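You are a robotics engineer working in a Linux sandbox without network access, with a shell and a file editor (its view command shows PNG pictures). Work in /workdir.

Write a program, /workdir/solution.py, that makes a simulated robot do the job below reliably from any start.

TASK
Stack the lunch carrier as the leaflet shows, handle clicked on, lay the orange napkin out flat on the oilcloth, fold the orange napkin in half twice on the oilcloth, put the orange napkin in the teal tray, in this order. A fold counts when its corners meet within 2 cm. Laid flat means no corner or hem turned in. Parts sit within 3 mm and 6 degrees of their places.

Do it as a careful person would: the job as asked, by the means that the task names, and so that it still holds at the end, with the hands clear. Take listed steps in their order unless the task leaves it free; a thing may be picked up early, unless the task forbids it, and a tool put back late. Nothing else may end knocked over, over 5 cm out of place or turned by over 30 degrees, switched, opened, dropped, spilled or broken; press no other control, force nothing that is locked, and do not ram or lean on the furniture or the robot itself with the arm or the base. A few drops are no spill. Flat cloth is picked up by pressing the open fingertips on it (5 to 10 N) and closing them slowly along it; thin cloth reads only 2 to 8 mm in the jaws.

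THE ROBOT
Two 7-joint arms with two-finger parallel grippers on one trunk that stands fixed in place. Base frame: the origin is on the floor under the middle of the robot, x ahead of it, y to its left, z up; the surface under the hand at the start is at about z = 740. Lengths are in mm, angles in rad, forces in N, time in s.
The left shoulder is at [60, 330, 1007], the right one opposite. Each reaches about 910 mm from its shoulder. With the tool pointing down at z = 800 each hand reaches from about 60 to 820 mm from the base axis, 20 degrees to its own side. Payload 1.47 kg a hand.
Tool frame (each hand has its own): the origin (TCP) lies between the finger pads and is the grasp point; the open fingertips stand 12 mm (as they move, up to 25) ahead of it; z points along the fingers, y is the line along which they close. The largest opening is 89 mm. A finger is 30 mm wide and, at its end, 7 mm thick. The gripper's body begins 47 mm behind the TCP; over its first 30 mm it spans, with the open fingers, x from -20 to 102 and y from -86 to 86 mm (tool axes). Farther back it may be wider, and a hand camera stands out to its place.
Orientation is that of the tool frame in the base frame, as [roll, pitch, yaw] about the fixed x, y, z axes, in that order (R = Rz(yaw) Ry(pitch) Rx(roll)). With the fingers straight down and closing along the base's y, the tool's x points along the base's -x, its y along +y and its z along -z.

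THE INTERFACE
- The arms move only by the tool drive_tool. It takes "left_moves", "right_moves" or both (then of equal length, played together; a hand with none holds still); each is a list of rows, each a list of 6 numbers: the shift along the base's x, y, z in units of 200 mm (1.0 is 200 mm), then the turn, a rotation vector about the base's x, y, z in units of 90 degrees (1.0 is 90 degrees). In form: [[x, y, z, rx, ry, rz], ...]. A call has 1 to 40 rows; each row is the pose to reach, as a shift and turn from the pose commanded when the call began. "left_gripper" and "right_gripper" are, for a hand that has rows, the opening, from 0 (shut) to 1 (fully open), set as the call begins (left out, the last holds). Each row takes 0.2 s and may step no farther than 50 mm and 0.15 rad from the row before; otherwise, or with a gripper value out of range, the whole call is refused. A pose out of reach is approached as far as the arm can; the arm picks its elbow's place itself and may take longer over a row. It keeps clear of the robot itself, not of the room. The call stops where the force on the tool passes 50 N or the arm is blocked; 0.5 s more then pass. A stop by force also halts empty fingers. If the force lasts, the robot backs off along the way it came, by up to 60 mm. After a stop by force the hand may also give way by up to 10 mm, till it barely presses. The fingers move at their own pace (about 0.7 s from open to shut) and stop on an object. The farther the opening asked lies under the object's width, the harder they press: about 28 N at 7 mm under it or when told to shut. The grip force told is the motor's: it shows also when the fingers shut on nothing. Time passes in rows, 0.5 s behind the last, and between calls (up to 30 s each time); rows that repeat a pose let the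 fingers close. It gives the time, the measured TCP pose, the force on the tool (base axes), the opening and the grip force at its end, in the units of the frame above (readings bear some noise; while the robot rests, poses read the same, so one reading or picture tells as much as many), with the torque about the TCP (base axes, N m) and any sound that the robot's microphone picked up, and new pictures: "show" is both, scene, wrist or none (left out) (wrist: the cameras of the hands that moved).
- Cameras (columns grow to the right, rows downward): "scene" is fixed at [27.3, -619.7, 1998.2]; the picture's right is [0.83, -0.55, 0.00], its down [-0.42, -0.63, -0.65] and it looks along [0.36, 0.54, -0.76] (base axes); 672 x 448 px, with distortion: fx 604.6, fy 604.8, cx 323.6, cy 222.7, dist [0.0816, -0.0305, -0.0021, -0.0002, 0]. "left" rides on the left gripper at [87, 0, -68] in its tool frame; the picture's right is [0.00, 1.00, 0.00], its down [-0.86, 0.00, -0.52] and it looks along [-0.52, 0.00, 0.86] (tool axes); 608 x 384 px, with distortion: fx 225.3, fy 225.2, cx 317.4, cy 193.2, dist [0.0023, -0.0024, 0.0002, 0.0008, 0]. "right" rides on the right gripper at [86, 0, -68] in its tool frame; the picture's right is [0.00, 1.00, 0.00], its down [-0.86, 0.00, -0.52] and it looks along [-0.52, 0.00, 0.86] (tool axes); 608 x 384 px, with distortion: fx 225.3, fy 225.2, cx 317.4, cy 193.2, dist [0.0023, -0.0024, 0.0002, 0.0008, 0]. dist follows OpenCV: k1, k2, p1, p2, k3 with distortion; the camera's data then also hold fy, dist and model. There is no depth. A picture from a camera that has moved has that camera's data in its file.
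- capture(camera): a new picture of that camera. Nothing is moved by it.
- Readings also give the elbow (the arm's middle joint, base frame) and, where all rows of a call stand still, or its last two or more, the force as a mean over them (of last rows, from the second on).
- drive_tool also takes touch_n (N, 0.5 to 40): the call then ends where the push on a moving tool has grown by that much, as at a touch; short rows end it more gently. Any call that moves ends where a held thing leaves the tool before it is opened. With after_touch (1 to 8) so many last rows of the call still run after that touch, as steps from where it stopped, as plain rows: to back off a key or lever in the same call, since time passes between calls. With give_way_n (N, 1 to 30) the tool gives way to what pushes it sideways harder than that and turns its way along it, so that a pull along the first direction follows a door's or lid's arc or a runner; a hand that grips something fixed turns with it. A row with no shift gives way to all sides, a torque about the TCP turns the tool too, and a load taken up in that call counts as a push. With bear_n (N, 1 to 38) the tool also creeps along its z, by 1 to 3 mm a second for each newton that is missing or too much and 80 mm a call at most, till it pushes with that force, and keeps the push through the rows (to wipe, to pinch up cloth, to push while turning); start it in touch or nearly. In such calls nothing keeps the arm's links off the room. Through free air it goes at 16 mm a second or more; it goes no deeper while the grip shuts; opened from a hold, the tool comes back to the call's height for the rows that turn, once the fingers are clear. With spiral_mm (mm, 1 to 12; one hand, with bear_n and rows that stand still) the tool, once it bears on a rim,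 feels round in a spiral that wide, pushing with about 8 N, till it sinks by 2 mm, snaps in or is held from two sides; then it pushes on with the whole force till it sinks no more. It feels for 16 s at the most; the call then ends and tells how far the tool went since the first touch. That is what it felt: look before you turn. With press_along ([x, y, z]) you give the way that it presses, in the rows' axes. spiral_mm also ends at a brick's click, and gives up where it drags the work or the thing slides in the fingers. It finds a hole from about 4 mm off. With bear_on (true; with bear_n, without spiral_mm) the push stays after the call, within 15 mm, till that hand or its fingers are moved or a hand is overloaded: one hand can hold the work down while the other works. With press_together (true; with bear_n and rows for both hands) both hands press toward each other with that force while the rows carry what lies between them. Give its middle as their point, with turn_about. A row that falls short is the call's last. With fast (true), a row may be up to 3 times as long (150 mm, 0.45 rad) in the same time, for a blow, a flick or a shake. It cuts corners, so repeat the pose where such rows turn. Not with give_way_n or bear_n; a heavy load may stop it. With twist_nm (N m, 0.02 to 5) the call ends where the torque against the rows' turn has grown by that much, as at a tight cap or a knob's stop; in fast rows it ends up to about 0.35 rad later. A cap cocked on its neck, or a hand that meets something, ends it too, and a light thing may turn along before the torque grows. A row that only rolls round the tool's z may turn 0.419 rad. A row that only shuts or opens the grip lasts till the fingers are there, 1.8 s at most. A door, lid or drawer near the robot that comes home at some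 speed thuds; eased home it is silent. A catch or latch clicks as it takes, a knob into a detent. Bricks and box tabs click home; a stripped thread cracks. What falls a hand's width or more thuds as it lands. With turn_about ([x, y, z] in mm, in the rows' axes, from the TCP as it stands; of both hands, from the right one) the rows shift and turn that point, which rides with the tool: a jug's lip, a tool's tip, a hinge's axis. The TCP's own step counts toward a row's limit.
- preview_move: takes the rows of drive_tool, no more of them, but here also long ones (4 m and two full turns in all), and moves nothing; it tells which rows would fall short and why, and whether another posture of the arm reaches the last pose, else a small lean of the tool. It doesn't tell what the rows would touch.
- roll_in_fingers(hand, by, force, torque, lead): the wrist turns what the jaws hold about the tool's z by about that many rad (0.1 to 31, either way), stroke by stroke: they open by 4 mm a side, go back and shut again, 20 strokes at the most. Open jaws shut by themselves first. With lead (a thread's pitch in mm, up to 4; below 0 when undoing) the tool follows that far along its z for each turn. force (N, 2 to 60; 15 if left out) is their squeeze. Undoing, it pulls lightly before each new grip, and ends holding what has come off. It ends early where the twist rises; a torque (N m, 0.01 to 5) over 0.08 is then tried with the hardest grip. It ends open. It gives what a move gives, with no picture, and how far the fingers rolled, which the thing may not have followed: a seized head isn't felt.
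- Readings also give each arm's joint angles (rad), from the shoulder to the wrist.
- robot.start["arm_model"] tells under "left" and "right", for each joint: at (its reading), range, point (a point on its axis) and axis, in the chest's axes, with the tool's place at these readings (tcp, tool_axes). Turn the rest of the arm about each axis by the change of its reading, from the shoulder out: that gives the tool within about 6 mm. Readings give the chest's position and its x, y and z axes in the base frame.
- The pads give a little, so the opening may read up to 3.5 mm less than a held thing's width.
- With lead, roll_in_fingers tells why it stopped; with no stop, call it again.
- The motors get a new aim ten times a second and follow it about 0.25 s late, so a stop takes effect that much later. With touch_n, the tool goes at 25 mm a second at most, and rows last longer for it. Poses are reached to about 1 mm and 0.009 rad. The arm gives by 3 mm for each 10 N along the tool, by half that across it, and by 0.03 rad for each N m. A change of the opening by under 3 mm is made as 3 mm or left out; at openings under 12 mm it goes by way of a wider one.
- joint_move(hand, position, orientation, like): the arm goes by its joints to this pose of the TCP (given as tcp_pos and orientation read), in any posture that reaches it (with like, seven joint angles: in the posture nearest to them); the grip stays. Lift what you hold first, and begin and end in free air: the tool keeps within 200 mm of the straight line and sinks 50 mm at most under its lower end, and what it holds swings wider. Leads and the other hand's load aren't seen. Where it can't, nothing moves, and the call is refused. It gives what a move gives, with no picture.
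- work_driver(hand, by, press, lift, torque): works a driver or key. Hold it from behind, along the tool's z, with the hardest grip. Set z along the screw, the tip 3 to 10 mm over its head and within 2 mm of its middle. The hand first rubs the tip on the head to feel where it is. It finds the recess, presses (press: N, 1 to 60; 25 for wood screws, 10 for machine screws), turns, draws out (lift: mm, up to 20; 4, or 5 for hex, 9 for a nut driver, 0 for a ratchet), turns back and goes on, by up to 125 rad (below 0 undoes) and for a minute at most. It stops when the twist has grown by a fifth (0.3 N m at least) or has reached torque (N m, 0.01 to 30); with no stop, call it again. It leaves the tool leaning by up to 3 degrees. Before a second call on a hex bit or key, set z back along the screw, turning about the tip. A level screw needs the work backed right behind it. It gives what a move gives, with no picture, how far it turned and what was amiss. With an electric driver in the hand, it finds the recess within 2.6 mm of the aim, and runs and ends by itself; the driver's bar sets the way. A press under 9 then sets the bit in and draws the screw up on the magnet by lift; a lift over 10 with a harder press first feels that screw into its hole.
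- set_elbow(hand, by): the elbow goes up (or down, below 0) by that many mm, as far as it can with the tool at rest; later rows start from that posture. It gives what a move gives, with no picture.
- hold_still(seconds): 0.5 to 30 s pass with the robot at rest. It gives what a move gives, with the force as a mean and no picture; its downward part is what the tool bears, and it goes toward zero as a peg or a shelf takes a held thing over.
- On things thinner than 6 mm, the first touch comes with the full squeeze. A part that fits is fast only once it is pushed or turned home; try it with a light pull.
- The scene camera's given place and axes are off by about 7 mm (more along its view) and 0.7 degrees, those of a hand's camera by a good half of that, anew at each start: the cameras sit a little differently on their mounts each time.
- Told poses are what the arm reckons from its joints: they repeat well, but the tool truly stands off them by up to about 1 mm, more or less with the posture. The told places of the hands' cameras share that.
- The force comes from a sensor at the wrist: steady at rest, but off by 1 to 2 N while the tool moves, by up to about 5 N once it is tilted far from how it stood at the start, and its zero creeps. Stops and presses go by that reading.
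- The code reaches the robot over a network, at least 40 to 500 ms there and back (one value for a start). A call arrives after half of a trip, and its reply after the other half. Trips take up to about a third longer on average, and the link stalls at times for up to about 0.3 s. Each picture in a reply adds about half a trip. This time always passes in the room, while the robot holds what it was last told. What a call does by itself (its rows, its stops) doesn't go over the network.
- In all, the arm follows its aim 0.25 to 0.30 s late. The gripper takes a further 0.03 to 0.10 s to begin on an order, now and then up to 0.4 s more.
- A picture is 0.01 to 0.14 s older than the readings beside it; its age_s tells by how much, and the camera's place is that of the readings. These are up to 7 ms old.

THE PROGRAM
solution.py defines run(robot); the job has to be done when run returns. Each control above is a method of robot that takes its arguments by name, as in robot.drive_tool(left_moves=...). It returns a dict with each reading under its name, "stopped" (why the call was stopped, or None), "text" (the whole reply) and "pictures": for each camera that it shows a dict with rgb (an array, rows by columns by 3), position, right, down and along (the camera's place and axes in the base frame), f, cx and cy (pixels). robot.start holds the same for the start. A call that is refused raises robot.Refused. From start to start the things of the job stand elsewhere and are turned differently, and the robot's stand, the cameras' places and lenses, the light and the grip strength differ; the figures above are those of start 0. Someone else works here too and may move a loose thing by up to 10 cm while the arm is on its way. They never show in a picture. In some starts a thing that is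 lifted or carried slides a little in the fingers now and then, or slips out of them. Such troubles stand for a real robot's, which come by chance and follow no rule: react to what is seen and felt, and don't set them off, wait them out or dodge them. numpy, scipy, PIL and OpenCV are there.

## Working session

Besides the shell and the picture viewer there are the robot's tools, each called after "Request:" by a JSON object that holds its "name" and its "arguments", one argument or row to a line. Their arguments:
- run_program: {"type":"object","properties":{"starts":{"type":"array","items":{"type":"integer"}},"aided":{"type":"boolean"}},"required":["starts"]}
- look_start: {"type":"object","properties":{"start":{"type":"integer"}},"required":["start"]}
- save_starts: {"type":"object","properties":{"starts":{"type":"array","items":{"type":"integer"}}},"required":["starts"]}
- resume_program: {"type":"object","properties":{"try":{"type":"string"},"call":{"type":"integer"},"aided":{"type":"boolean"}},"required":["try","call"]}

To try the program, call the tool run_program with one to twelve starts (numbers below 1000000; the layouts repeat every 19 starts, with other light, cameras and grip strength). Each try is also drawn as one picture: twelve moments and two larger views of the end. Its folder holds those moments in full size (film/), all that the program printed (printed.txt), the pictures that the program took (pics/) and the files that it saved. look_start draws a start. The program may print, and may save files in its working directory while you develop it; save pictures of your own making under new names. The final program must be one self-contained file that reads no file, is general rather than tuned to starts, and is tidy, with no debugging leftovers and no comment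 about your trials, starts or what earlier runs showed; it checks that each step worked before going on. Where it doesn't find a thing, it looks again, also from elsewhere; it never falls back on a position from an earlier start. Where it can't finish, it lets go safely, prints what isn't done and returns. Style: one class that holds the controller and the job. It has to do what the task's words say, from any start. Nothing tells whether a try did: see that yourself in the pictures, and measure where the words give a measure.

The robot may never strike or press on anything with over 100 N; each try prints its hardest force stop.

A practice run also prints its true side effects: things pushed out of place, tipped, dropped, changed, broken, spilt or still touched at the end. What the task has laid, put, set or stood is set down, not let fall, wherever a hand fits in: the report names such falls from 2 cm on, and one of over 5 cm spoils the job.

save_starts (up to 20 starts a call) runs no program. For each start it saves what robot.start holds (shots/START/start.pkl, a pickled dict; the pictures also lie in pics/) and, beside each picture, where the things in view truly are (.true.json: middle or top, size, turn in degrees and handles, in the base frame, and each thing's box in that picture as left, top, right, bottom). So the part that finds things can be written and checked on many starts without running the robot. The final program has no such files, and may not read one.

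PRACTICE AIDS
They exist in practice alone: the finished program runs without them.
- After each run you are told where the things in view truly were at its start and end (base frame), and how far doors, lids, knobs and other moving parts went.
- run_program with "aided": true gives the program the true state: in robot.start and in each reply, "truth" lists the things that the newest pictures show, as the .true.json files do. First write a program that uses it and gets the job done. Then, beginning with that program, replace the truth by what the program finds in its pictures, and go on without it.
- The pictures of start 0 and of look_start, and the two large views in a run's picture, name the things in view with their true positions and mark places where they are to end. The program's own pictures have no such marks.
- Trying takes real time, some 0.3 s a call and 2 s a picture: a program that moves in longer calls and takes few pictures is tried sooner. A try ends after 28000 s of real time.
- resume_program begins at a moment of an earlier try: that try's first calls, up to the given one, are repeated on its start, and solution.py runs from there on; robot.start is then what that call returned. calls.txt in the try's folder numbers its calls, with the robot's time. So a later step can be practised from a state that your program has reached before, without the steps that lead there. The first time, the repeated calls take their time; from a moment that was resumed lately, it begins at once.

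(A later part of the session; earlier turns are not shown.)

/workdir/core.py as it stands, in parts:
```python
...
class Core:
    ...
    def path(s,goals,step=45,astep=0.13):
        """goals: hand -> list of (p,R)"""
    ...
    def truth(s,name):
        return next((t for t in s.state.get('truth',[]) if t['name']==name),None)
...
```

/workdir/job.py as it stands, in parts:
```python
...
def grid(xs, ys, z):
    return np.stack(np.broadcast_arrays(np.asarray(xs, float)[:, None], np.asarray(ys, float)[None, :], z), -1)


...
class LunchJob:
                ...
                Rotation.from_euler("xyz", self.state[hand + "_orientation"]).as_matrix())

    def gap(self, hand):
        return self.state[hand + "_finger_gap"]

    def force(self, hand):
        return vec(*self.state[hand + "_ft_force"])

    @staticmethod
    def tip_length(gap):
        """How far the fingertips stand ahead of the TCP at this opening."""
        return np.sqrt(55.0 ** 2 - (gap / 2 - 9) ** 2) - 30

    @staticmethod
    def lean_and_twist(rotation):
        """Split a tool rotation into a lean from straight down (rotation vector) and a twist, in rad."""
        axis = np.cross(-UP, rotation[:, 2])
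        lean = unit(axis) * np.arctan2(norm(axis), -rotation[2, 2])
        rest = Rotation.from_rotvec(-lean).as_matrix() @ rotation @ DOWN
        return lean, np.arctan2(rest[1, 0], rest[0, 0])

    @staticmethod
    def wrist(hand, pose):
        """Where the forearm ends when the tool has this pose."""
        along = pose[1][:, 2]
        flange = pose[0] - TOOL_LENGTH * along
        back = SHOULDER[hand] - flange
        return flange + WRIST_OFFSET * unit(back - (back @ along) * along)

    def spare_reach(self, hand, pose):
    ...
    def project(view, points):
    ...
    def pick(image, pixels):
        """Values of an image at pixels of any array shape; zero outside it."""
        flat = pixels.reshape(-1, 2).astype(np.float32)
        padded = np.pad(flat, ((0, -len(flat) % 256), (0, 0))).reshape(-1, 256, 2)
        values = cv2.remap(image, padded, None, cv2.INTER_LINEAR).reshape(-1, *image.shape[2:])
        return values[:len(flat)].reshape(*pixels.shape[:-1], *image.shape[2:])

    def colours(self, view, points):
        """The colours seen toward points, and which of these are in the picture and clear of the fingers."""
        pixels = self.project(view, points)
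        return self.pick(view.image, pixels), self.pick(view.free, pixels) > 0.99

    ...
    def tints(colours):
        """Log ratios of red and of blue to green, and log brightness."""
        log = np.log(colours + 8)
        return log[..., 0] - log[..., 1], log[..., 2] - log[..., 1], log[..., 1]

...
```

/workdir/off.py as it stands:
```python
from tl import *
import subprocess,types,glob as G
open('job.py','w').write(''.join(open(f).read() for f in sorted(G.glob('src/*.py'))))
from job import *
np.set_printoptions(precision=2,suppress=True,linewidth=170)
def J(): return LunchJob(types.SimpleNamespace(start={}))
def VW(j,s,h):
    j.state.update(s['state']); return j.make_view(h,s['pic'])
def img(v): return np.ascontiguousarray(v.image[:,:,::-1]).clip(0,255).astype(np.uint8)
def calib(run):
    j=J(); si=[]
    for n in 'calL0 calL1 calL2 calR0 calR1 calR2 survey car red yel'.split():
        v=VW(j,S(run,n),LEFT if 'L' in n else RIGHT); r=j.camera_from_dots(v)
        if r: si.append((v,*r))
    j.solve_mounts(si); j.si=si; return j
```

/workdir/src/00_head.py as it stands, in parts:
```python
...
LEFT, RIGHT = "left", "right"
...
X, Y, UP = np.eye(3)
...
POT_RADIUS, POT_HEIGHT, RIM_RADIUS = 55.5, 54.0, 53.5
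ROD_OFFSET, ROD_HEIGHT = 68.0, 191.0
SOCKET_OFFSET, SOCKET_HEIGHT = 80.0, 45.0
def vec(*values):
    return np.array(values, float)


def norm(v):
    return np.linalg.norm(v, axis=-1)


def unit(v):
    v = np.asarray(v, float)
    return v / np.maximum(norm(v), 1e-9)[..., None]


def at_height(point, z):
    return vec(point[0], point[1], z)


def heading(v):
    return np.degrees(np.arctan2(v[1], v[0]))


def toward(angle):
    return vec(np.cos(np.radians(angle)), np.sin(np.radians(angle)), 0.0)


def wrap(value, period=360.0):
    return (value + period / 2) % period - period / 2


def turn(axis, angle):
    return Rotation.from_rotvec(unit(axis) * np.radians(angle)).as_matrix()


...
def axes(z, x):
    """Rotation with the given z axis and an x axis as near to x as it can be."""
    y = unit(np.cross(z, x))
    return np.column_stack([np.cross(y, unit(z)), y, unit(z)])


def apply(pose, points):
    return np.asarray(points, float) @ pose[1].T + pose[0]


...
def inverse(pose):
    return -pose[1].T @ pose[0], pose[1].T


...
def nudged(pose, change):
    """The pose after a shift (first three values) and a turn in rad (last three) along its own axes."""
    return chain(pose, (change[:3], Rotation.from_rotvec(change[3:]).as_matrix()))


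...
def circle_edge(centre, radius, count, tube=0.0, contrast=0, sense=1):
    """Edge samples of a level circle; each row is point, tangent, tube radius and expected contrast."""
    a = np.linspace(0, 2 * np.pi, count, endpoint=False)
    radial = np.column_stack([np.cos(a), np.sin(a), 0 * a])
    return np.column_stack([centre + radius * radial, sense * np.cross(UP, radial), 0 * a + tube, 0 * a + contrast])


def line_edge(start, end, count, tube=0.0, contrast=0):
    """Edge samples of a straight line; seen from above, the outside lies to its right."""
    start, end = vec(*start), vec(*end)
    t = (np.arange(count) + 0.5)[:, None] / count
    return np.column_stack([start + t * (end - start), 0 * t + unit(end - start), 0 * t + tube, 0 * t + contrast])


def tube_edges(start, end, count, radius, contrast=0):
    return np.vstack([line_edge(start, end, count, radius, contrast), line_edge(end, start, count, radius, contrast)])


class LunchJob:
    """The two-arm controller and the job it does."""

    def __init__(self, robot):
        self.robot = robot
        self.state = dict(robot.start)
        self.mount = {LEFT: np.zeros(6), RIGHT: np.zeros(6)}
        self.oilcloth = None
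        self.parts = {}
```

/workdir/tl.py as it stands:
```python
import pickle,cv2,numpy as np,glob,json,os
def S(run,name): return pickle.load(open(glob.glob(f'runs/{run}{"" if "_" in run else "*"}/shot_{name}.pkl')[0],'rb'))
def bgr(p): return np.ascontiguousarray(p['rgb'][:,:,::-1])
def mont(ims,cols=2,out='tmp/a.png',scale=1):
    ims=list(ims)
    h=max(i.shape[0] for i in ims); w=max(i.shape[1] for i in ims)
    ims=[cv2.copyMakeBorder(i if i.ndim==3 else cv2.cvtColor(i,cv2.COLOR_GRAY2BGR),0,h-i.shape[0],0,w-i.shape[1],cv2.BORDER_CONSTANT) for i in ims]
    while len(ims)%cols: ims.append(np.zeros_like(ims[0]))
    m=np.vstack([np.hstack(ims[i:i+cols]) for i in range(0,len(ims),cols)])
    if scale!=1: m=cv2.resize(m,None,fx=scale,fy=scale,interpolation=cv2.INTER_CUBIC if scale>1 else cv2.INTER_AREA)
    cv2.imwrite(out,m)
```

View /workdir/tmp/a.png

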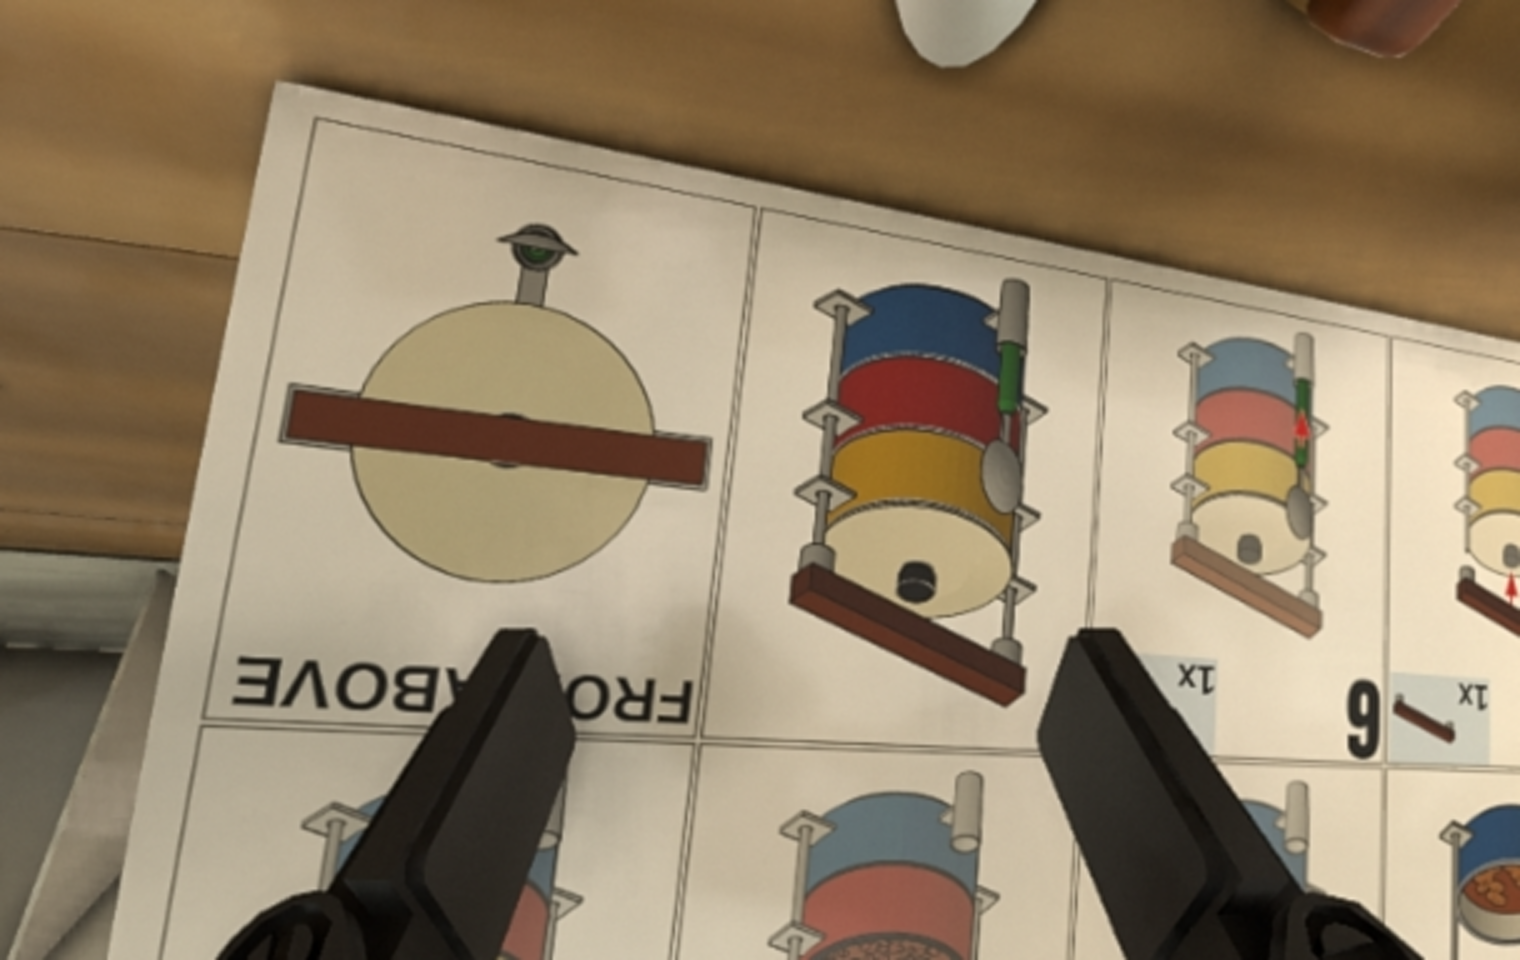

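```bash
cd /workdir && cat > src/30_edges.py <<'E'
    # ---------------------------------------------------------------- fitting shapes to pictures

    def trace(self, view, pose, shape):
        """Pixels and outward normals of a shape's edges in a picture, and which of them can be seen."""
        eye = apply(inverse(pose), view.pose[0])
        points, tangents = shape.edges[:, :3], shape.edges[:, 3:6]
        points = points + unit(np.cross(points - eye, tangents)) * shape.edges[:, 6:7]
        pixels = self.project(view, apply(pose, points))
        along = unit(self.project(view, apply(pose, points + tangents)) - pixels)
        sight = points[:, None] + unit(eye - points)[:, None] * np.arange(4, 200, 6)[:, None]
        hidden = ((norm(sight[..., :2]) < POT_RADIUS + 1) & (sight[..., 2] < shape.body_height)).any(1)
        return pixels, along[:, ::-1] * [-1, 1], ~hidden & (self.pick(view.free, pixels) > 0.99)

    def edge_hits(self, view, pose, shape, span):
        """For each edge sample: the best matching pixel within span, its normal, its offset and its weight."""
        pixels, normals, seen = self.trace(view, pose, shape)
        offsets = np.arange(-span - 1, span + 1.1, 0.5)
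        profiles = self.pick(view.image, pixels[:, None] + normals[:, None] * offsets[:, None])
        slopes = (profiles[:, 2:] - profiles[:, :-2]) / (profiles.mean((1, 2)) + 20)[:, None, None]
        sign = shape.edges[:, 7:8]
        strength = np.where(sign == 0, norm(slopes) / 1.7, sign * slopes[..., 0])
        before, peak, after = strength[:, :-2], strength[:, 1:-1], strength[:, 2:]
        merit = np.maximum(peak, 0) * (peak >= before) * (peak >= after)
        best = np.arange(len(merit)), np.argmax(merit * np.exp(-0.7 * (offsets[2:-2] / span) ** 2), 1)
        bend = np.minimum(before + after - 2 * peak, -1e-6)[best]
        offset = offsets[2:-2][best[1]] + 0.25 * np.clip((before - after)[best] / bend, -1, 1)
        weight = np.clip((merit[best] - 0.02) / 0.06, 0, 1) * seen
        return SimpleNamespace(pixels=pixels + normals * offset[:, None], normals=normals, offset=offset,
                               weight=weight, seen=seen)

    def support(self, views, pose, shape, span=1.0):
        """The share of a shape's visible edges that the pictures bear out."""
        hits = [self.edge_hits(view, pose, shape, span) for view in views]
        return sum(hit.weight.sum() for hit in hits) / max(sum(hit.seen.sum() for hit in hits), len(shape.edges) / 4)

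    def fit_shape(self, views, pose, shape, freedom=ON_TABLE, spans=(5, 3, 2, 1.5)):
        """Refine a shape's pose; freedom is how far it may be off along and about its own axes."""
        start, x = pose, np.zeros(6)
        scale = np.r_[freedom[:3], np.radians(freedom[3:])]
        for span in spans:
            hits = [self.edge_hits(view, pose, shape, span) for view in views]

            def misfit(trial):
                errors = [0.5 * trial]
                for view, hit in zip(views, hits):
                    pixels = self.project(view, self.outline(view, nudged(start, trial * scale), shape))
                    errors.append(((pixels - hit.pixels) * hit.normals).sum(1) * hit.weight)
                return np.concatenate(errors)

            x = least_squares(misfit, x, loss="cauchy", f_scale=span / 4, max_nfev=8).x
            pose = nudged(start, x * scale)
        return pose

    def best_turn(self, views, pose, shape, angles):
        """The turn of a shape about its own z axis that the pictures bear out best."""
        poses = [(pose[0], pose[1] @ turn(UP, angle)) for angle in angles]
        scores = [self.support(views, candidate, shape, 1.5) for candidate in poses]
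        return poses[np.argmax(ndimage.uniform_filter1d(scores, 3, mode="nearest"))]

E
python - <<'E'
import re
p='/workdir/src/30_edges.py'; s=open(p).read()
s=s.replace('''    def trace(self, view, pose, shape):
        """Pixels and outward normals of a shape's edges in a picture, and which of them can be seen."""
        eye = apply(inverse(pose), view.pose[0])
        points, tangents = shape.edges[:, :3], shape.edges[:, 3:6]
        points = points + unit(np.cross(points - eye, tangents)) * shape.edges[:, 6:7]
        pixels = self.project(view, apply(pose, points))
        along = unit(self.project(view, apply(pose, points + tangents)) - pixels)
        sight = points[:, None] + unit(eye - points)[:, None] * np.arange(4, 200, 6)[:, None]
''','''    @staticmethod
    def outline(view, pose, shape):
        """A shape's edge samples in the base frame, rounded edges taken where the camera sees them end."""
        points, tangents = apply(pose, shape.edges[:, :3]), shape.edges[:, 3:6] @ pose[1].T
        return points + unit(np.cross(points - view.pose[0], tangents)) * shape.edges[:, 6:7]

    def trace(self, view, pose, shape):
        """Pixels and outward normals of a shape's edges in a picture, and which of them can be seen."""
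        points = self.outline(view, pose, shape)
        pixels = self.project(view, points)
        along = unit(self.project(view, points + shape.edges[:, 3:6] @ pose[1].T) - pixels)
        sight = points[:, None] + unit(view.pose[0] - points)[:, None] * np.arange(4, 200, 6)[:, None]
        sight = apply(inverse(pose), sight)
''')
open(p,'w').write(s)
p='/workdir/src/00_head.py'; s=open(p).read()
s=s.replace('''class LunchJob:''','''def shape(*edges, body_height=-np.inf):
    """Edge samples of a part in its own frame; a pot-wide body of this height may hide some."""
    return SimpleNamespace(edges=np.vstack(edges), body_height=body_height)


def rim_edges(z):
    return np.vstack([circle_edge(z * UP, RIM_RADIUS, 48, 2.0, 1, sense) for sense in (1, -1)])


def ear_edges(z):
    """The two flat ears that take the rods, along x."""
    edges = []
    for s in (1, -1):
        edges += [line_edge((60 * s, -10 * s, z), (78 * s, -10 * s, z), 8, 1.0),
                  line_edge((78 * s, -9 * s, z), (78 * s, 9 * s, z), 6, 1.0),
                  line_edge((78 * s, 10 * s, z), (60 * s, 10 * s, z), 8, 1.0)]
    return np.vstack(edges)


def rod_edges(lowest):
    return np.vstack([tube_edges((x, 0, lowest), (x, 0, ROD_HEIGHT - 4), 16, 3.0) for x in (ROD_OFFSET, -ROD_OFFSET)])


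RIM = shape(rim_edges(52))
EARS = shape(ear_edges(45), body_height=50)
POT = shape(RIM.edges, EARS.edges, *[circle_edge(vec(x, 0, 45), 4.3, 8) for x in (ROD_OFFSET, -ROD_OFFSET)],
            body_height=50)
RODS = shape(rod_edges(40), ear_edges(19), body_height=50)
SOCKET = shape(circle_edge(vec(0, SOCKET_OFFSET, SOCKET_HEIGHT), 7.5, 16, contrast=1), body_height=50)
CARRIER = shape(RIM.edges, RODS.edges, SOCKET.edges, body_height=50)
ON_TABLE = (20, 20, 1, 0.1, 0.1, 10)


class LunchJob:''')
open(p,'w').write(s)
E
cat >> off.py <<'E'
import os
def cal(run):
    f=f'tmp/cal_{run}.pkl'
    if not os.path.exists(f):
        j=calib(run); pickle.dump((j.mount,j.oilcloth),open(f,'wb'))
    j=J(); j.mount,j.oilcloth=pickle.load(open(f,'rb')); return j
def over(j,v,pose,sh,half=90,k=3,centre=None,span=1.5):
    px,n,seen=j.trace(v,pose,sh); h=j.edge_hits(v,pose,sh,span)
    u=j.project(v,apply(pose,sh.edges[:,:3].mean(0)) if centre is None else centre); u=np.clip(u,0,[608,384]); x0,y0=int(u[0])-half,int(u[1])-half
    im=cv2.copyMakeBorder(img(v),300,300,300,300,0)[y0+300:y0+300+2*half,x0+300:x0+300+2*half]
    im=cv2.resize(im,None,fx=k,fy=k,interpolation=cv2.INTER_CUBIC)
    for p,s,w in zip((px-[x0,y0]+.5)*k-.5,seen,h.weight):
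        if s: cv2.circle(im,(int(round(p[0])),int(round(p[1]))),1,(0,255,0) if w>.5 else (255,0,255),-1)
    return im
RUNS=[f'007_start{k}' for k in (4,8,12,13,15,16,25,28)]
def TR(run): return pickle.load(open(f'runs/{run}/truth.pkl','rb'))
E
cat > t2.py <<'E'
from off import *
import time
ims=[]
for run in RUNS:
    j=cal(run); T=TR(run)
    for n,name in (('red','red lunch pot'),('yel','yellow lunch pot'),('car','lunch carrier')):
        v=VW(j,S(run,n),RIGHT); t=T[name]; c=at_height(t['centre'],740)
        if n=='car': c=c+17*toward(t['yaw']+90)
        t0=time.time()
        p=j.fit_shape([v],(c+[3,-3,0],np.eye(3)),RIM)
        if n=='car':
            p=j.best_turn([v],p,RODS,np.arange(0,180,1.5)); p=j.best_turn([v],p,SOCKET,(0,0,180,180)); sh=CARRIER
        else: p=j.best_turn([v],p,EARS,np.arange(0,180,1.5)); sh=POT
        p=j.fit_shape([v],p,sh,spans=(3,2,1.5))
        print(run,n,p[0]-c,round(wrap(heading(p[1][:,0])-t['yaw'],180),1),[round(j.support([v],p,s),2) for s in (RIM,EARS,RODS,SOCKET)],round(time.time()-t0,2))
        ims.append(over(j,v,p,sh,100,1.5))
mont(ims,6)
E
python t2.py
```

```text
007_start4 red [ 1.09 -0.09  1.01] -0.1 [np.float64(1.0), np.float64(1.0), np.float64(0.44), np.float64(0.01)] 0.08
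007_start4 yel [ 0.18 -0.14  1.11] 0.0 [np.float64(1.0), np.float64(1.0), np.float64(0.18), np.float64(0.01)] 0.08
007_start4 car [ 0.52 -0.29  1.34] -0.1 [np.float64(0.99), np.float64(0.31), np.float64(0.87), np.float64(1.0)] 0.1
007_start8 red [-0.93  0.06  0.82] 0.5 [np.float64(0.97), np.float64(0.92), np.float64(0.29), np.float64(0.19)] 0.08
007_start8 yel [-0.82 -0.56  0.94] -0.2 [np.float64(0.97), np.float64(1.0), np.float64(0.16), np.float64(0.38)] 0.08
007_start8 car [-0.79  0.49  1.01] -0.1 [np.float64(0.93), np.float64(0.39), np.float64(0.82), np.float64(1.0)] 0.1
007_start12 red [-0.64 -1.26  0.34] -0.3 [np.float64(0.99), np.float64(0.9), np.float64(0.3), np.float64(0.16)] 0.08
007_start12 yel [-0.62 -1.59 -0.39] 0.8 [np.float64(0.97), np.float64(0.63), np.float64(0.05), np.float64(0.06)] 0.09
007_start12 car [-0.46 -2.18  0.54] 0.1 [np.float64(0.8), np.float64(0.08), np.float64(0.92), np.float64(1.0)] 0.1
007_start13 red [-0.75  0.01  0.28] -0.2 [np.float64(1.0), np.float64(1.0), np.float64(0.4), np.float64(0.29)] 0.08
007_start13 yel [-0.69 -0.62 -0.34] 0.8 [np.float64(0.98), np.float64(0.9), np.float64(0.05), np.float64(0.07)] 0.1
007_start13 car [ 0.25 -0.31 -0.42] 0.0 [np.float64(0.8), np.float64(0.28), np.float64(0.91), np.float64(1.0)] 0.11
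007_start15 red [-0.37 -0.67  0.03] -0.1 [np.float64(0.88), np.float64(0.93), np.float64(0.25), np.float64(0.0)] 0.09
007_start15 yel [-0.26 -0.52 -0.9 ] 19.8 [np.float64(1.0), np.float64(0.51), np.float64(0.11), np.float64(0.32)] 0.09
007_start15 car [-0.7  -0.75  0.74] -0.4 [np.float64(0.85), np.float64(0.08), np.float64(0.8), np.float64(1.0)] 0.1
007_start16 red [-1.29  0.7   0.31] -0.8 [np.float64(0.98), np.float64(1.0), np.float64(0.34), np.float64(0.01)] 0.09
007_start16 yel [ 0.92  1.09 -3.21] 0.3 [np.float64(0.97), np.float64(0.7), np.float64(0.12), np.float64(0.03)] 0.1
007_start16 car [-0.48  0.77  0.15] -0.0 [np.float64(0.8), np.float64(0.23), np.float64(0.89), np.float64(1.0)] 0.12
007_start25 red [-1.91 -1.22  0.5 ] -0.5 [np.float64(0.99), np.float64(0.99), np.float64(0.35), np.float64(0.1)] 0.08
007_start25 yel [-1.32 -0.89 -1.28] 0.2 [np.float64(0.98), np.float64(0.84), np.float64(0.07), np.float64(0.13)] 0.09
007_start25 car [-1.9  -0.13 -0.33] -0.4 [np.float64(0.83), np.float64(0.29), np.float64(0.78), np.float64(1.0)] 0.1
007_start28 red [-0.56  1.09  0.16] -0.6 [np.float64(0.95), np.float64(0.94), np.float64(0.4), np.float64(0.27)] 0.08
007_start28 yel [ 0.35 -1.44  2.39] -0.2 [np.float64(1.0), np.float64(1.0), np.float64(0.17), np.float64(0.32)] 0.08
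007_start28 car [-0.67  0.38  1.16] -0.3 [np.float64(0.96), np.float64(0.29), np.float64(0.81), np.float64(1.0)] 0.1
```

View /workdir/tmp/a.png

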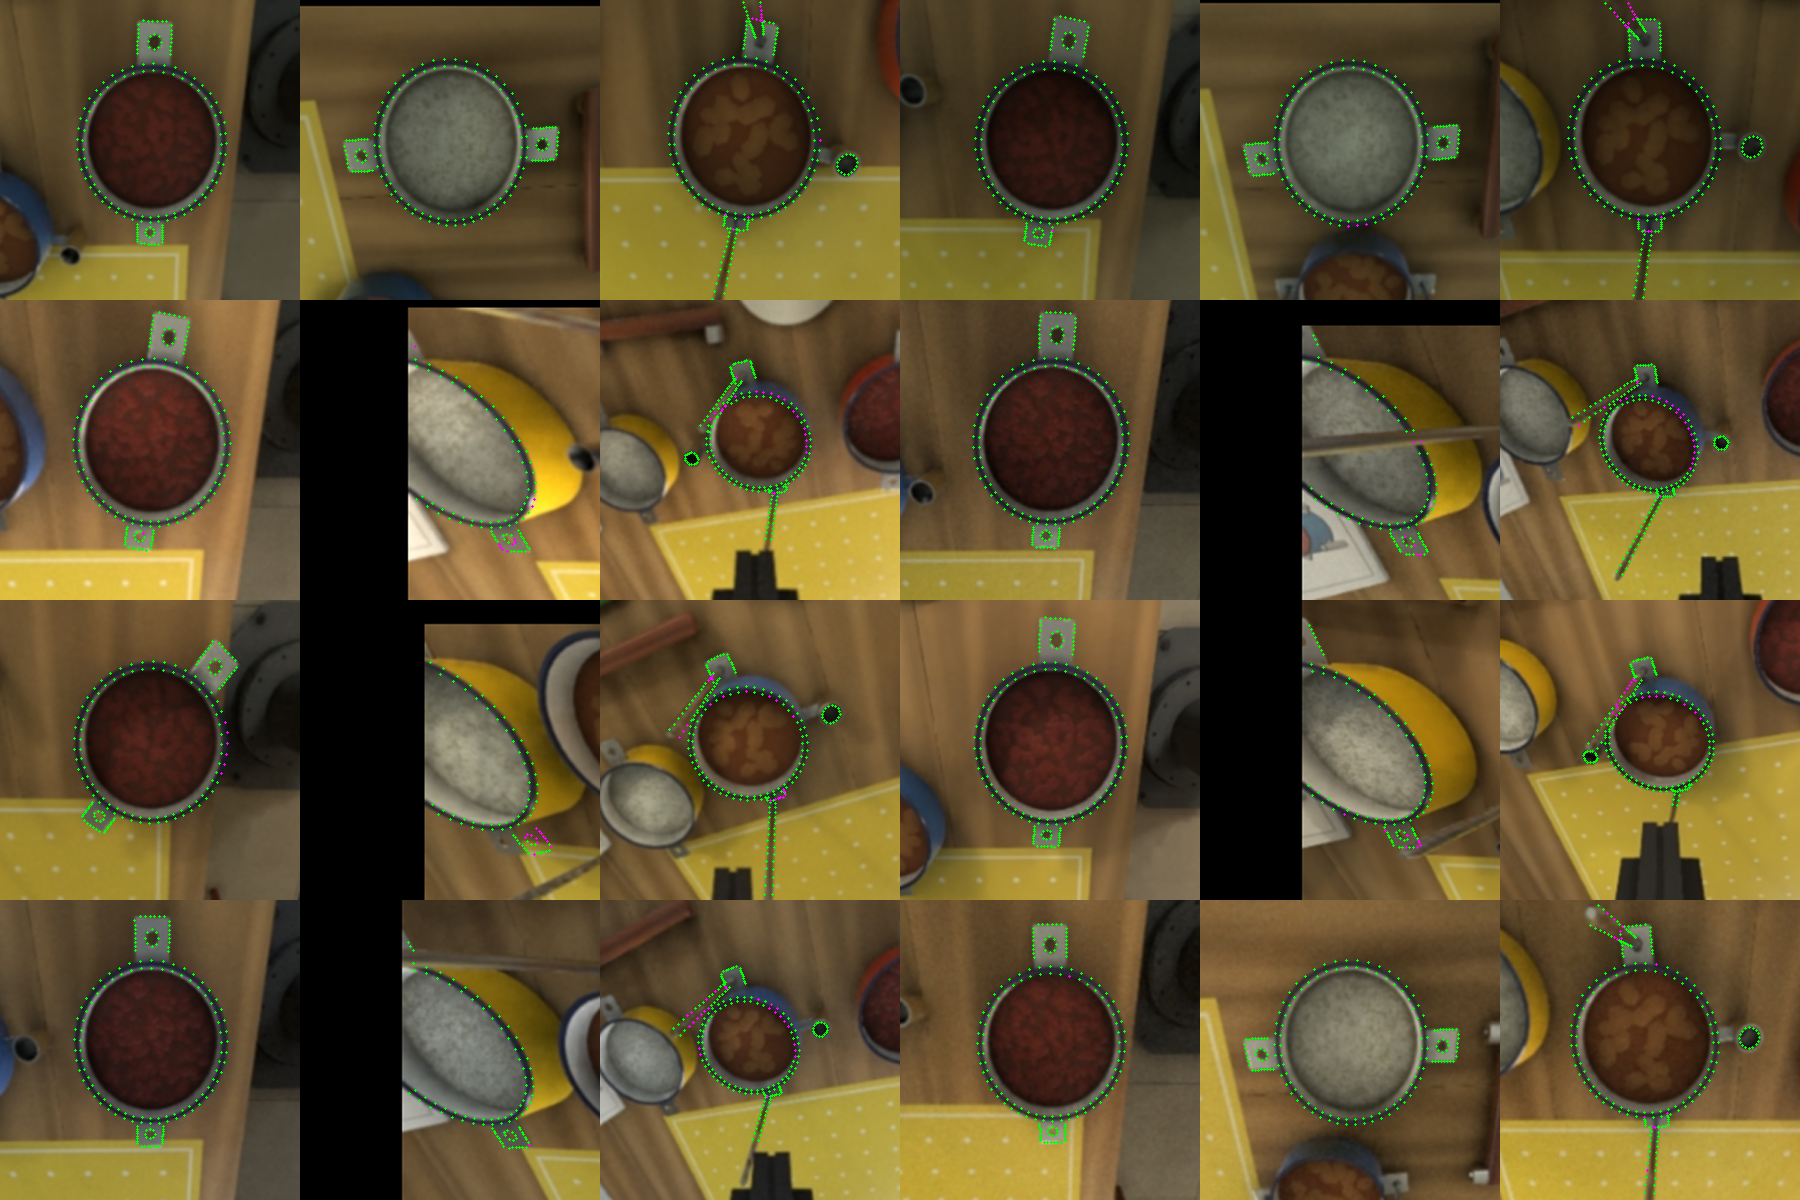

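```bash
cd /workdir && cat > t2.py <<'E'
from off import *
def top(j,v,c,z,hx,hy,res=0.25):
    P=grid(c[0]+np.arange(hx,-hx,-res),c[1]+np.arange(hy,-hy,-res),z)
    im=j.colours(v,P)[0][...,::-1].clip(0,255).astype(np.uint8).copy()
    for a in range(-100,101,10):
        for b in range(-100,101,10):
            cv2.circle(im,(int((hy-b)/res),int((hx-a)/res)),1 if a and b else 2,(255,255,0),-1)
    return (255*(im/255)**0.7).astype(np.uint8)
ims=[]
for run in ('007_start4','007_start28'):
    j=cal(run); T=TR(run)
    print(T['lunch spoon'],T['carrier handle'])
    for n in ('low','spo'):
        v=VW(j,S(run,n),RIGHT); print(v.pose[0])
        ims.append(top(j,v,T['lunch spoon']['centre'],747,90,30))
        ims.append(top(j,v,T['carrier handle']['centre'],770 if run[-1]=='4' else 758,90,30))
mont(ims,8)
E
python t2.py
```

```text
{'name': 'lunch spoon', 'centre': [673.0, -181.0, 746.0], 'size': [32.0, 12.0, 151.0], 'yaw': 102.0, 'tilt': 90, 'foot_top_z': [737.0, 755.0]} {'name': 'carrier handle', 'centre': [659.0, -102.0, 755.0], 'size': [154.0, 18.0, 30.0], 'yaw': 8.0, 'tilt': 0, 'foot_top_z': [740.0, 770.0]}
[ 736.51 -133.24  933.51]
[ 719.71 -182.55 1059.21]
{'name': 'lunch spoon', 'centre': [637.0, -163.0, 746.0], 'size': [32.0, 12.0, 151.0], 'yaw': 90.0, 'tilt': 90, 'foot_top_z': [737.0, 755.0]} {'name': 'carrier handle', 'centre': [638.0, -109.0, 749.0], 'size': [154.0, 18.0, 30.0], 'yaw': 2.0, 'tilt': 90, 'foot_top_z': [740.0, 758.0]}
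[ 720.02 -140.49  934.36]
[ 688.01 -165.38 1060.44]
```

View /workdir/tmp/a.png

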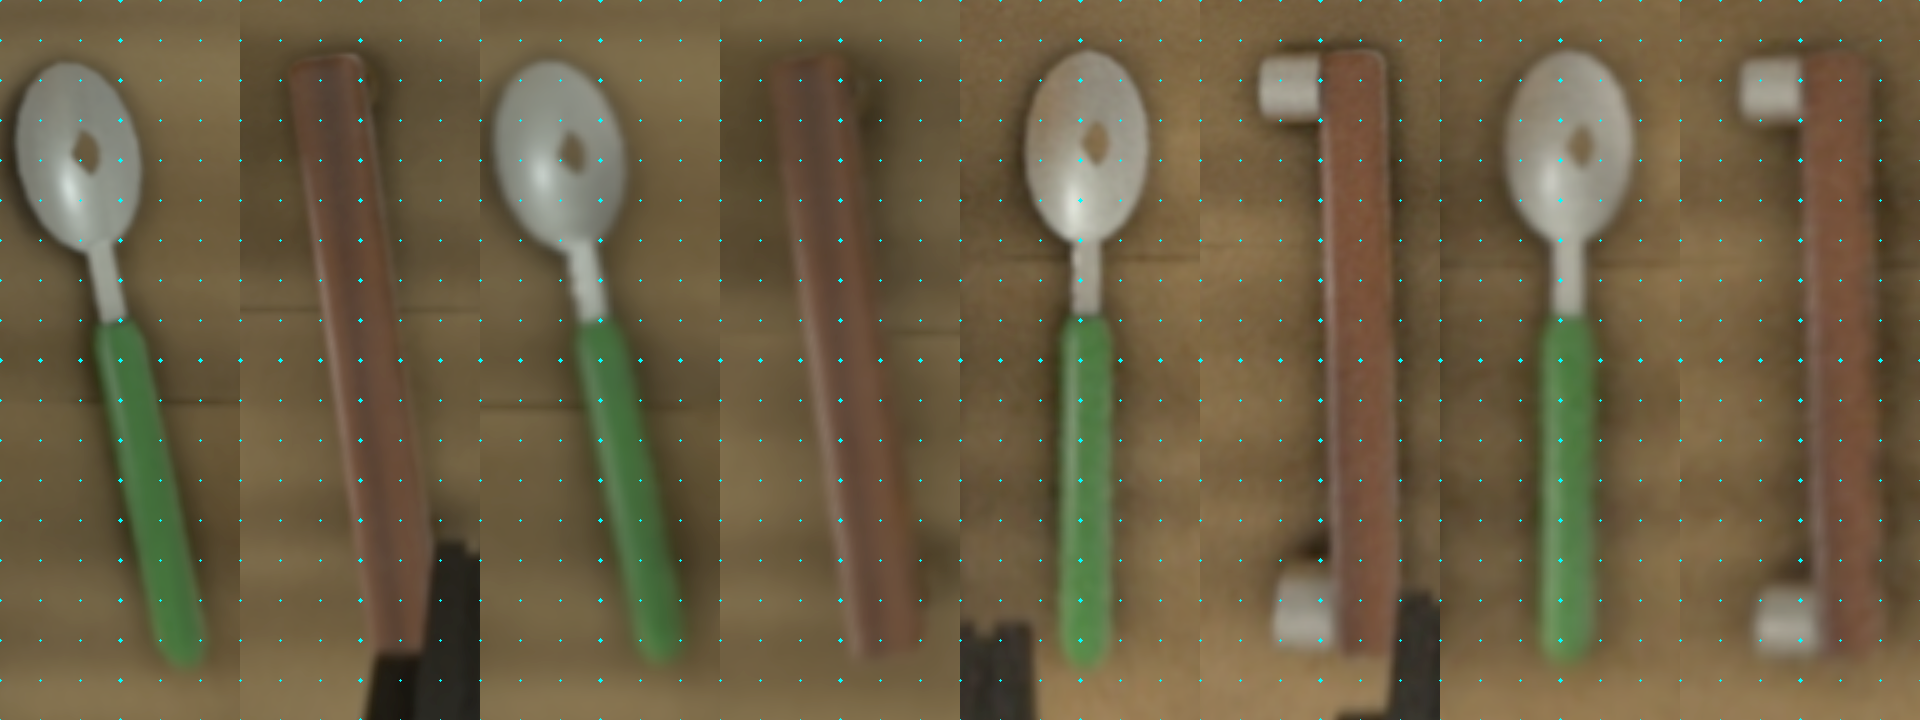

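```bash
cd /workdir && cat > t2.py <<'E'
from off import *
ims=[]
for run in RUNS:
    j=cal(run); T=TR(run)
    v=VW(j,S(run,'survey'),RIGHT)
    P=grid(np.arange(860,300,-2.),np.arange(200,-420,-2.),758)
    c,ok=j.colours(v,P); r,b,l=j.tints(c)
    def at(p):
        cc=j.colours(v,vec(*p)+grid([-3,0,3],[-3,0,3],0))[0].reshape(-1,3).mean(0); return np.array(j.tints(cc))
    def pc(n,z): return at(at_height(T[n]['centre'],z))
    print(run[4:].ljust(8),'wood',np.array([np.median(a[ok]) for a in (r,b,l)]),'han',pc('carrier handle',760),'spo',at(at_height(T['lunch spoon']['centre'],750)-[30,0,0]),'lid',at(at_height(T['carrier lid']['centre'],750)+[30,0,0]),'rice',pc('yellow lunch pot',770),'bean',pc('red lunch pot',770),'cur',pc('lunch carrier',770))
    ims+= [c[...,::-1].clip(0,255).astype(np.uint8), np.clip(np.dstack([(b+1)*200,(l-3)*100,(r+0.2)*230]),0,255).astype(np.uint8)]
mont(ims,6)
E
python t2.py
```

```text
start4   wood [ 0.18 -0.44  4.49] han [ 0.35 -0.3   4.08] spo [-0.26 -0.56  4.34] lid [-0.01 -0.18  5.1 ] rice [-0.03 -0.15  4.88] bean [ 0.63 -0.24  3.68] cur [ 0.19 -0.44  4.66]
start8   wood [ 0.13 -0.45  4.47] han [ 0.36 -0.32  3.84] spo [-0.54 -0.64  4.36] lid [-0.04 -0.18  4.94] rice [-0.05 -0.15  4.77] bean [ 0.58 -0.24  3.59] cur [ 0.39 -0.54  3.86]
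start12  wood [ 0.24 -0.45  4.64] han [ 0.4  -0.45  4.  ] spo [-0.45 -0.74  4.72] lid [ 0.04 -0.17  5.18] rice [ 0.03 -0.15  4.93] bean [ 0.66 -0.22  3.76] cur [ 0.46 -0.53  4.06]
start13  wood [ 0.18 -0.42  4.63] han [ 0.32 -0.35  3.86] spo [0.   0.   2.08] lid [0.   0.   2.08] rice [-0.   -0.13  4.9 ] bean [ 0.62 -0.2   3.74] cur [ 0.44 -0.52  3.91]
start15  wood [ 0.21 -0.46  4.66] han [ 0.44 -0.35  4.2 ] spo [-0.34 -0.51  4.72] lid [ 0.02 -0.16  4.05] rice [ 0.02 -0.16  5.13] bean [ 0.66 -0.25  3.86] cur [ 0.45 -0.55  4.14]
start16  wood [ 0.23 -0.45  4.57] han [ 0.42 -0.29  4.14] spo [0.   0.   2.08] lid [0.   0.   2.08] rice [ 0.04 -0.16  4.97] bean [ 0.67 -0.23  3.79] cur [ 0.48 -0.52  3.95]
start25  wood [ 0.18 -0.36  4.45] han [ 0.44 -0.27  3.92] spo [-0.58 -0.6   4.46] lid [0.   0.   2.08] rice [-0.03 -0.06  4.85] bean [ 0.58 -0.12  3.62] cur [ 0.39 -0.45  3.92]
start28  wood [ 0.24 -0.47  4.54] han [ 0.34 -0.41  3.95] spo [-0.46 -0.67  4.63] lid [ 0.04 -0.19  5.16] rice [ 0.03 -0.17  4.92] bean [ 0.66 -0.23  3.77] cur [ 0.47 -0.57  3.98]
```

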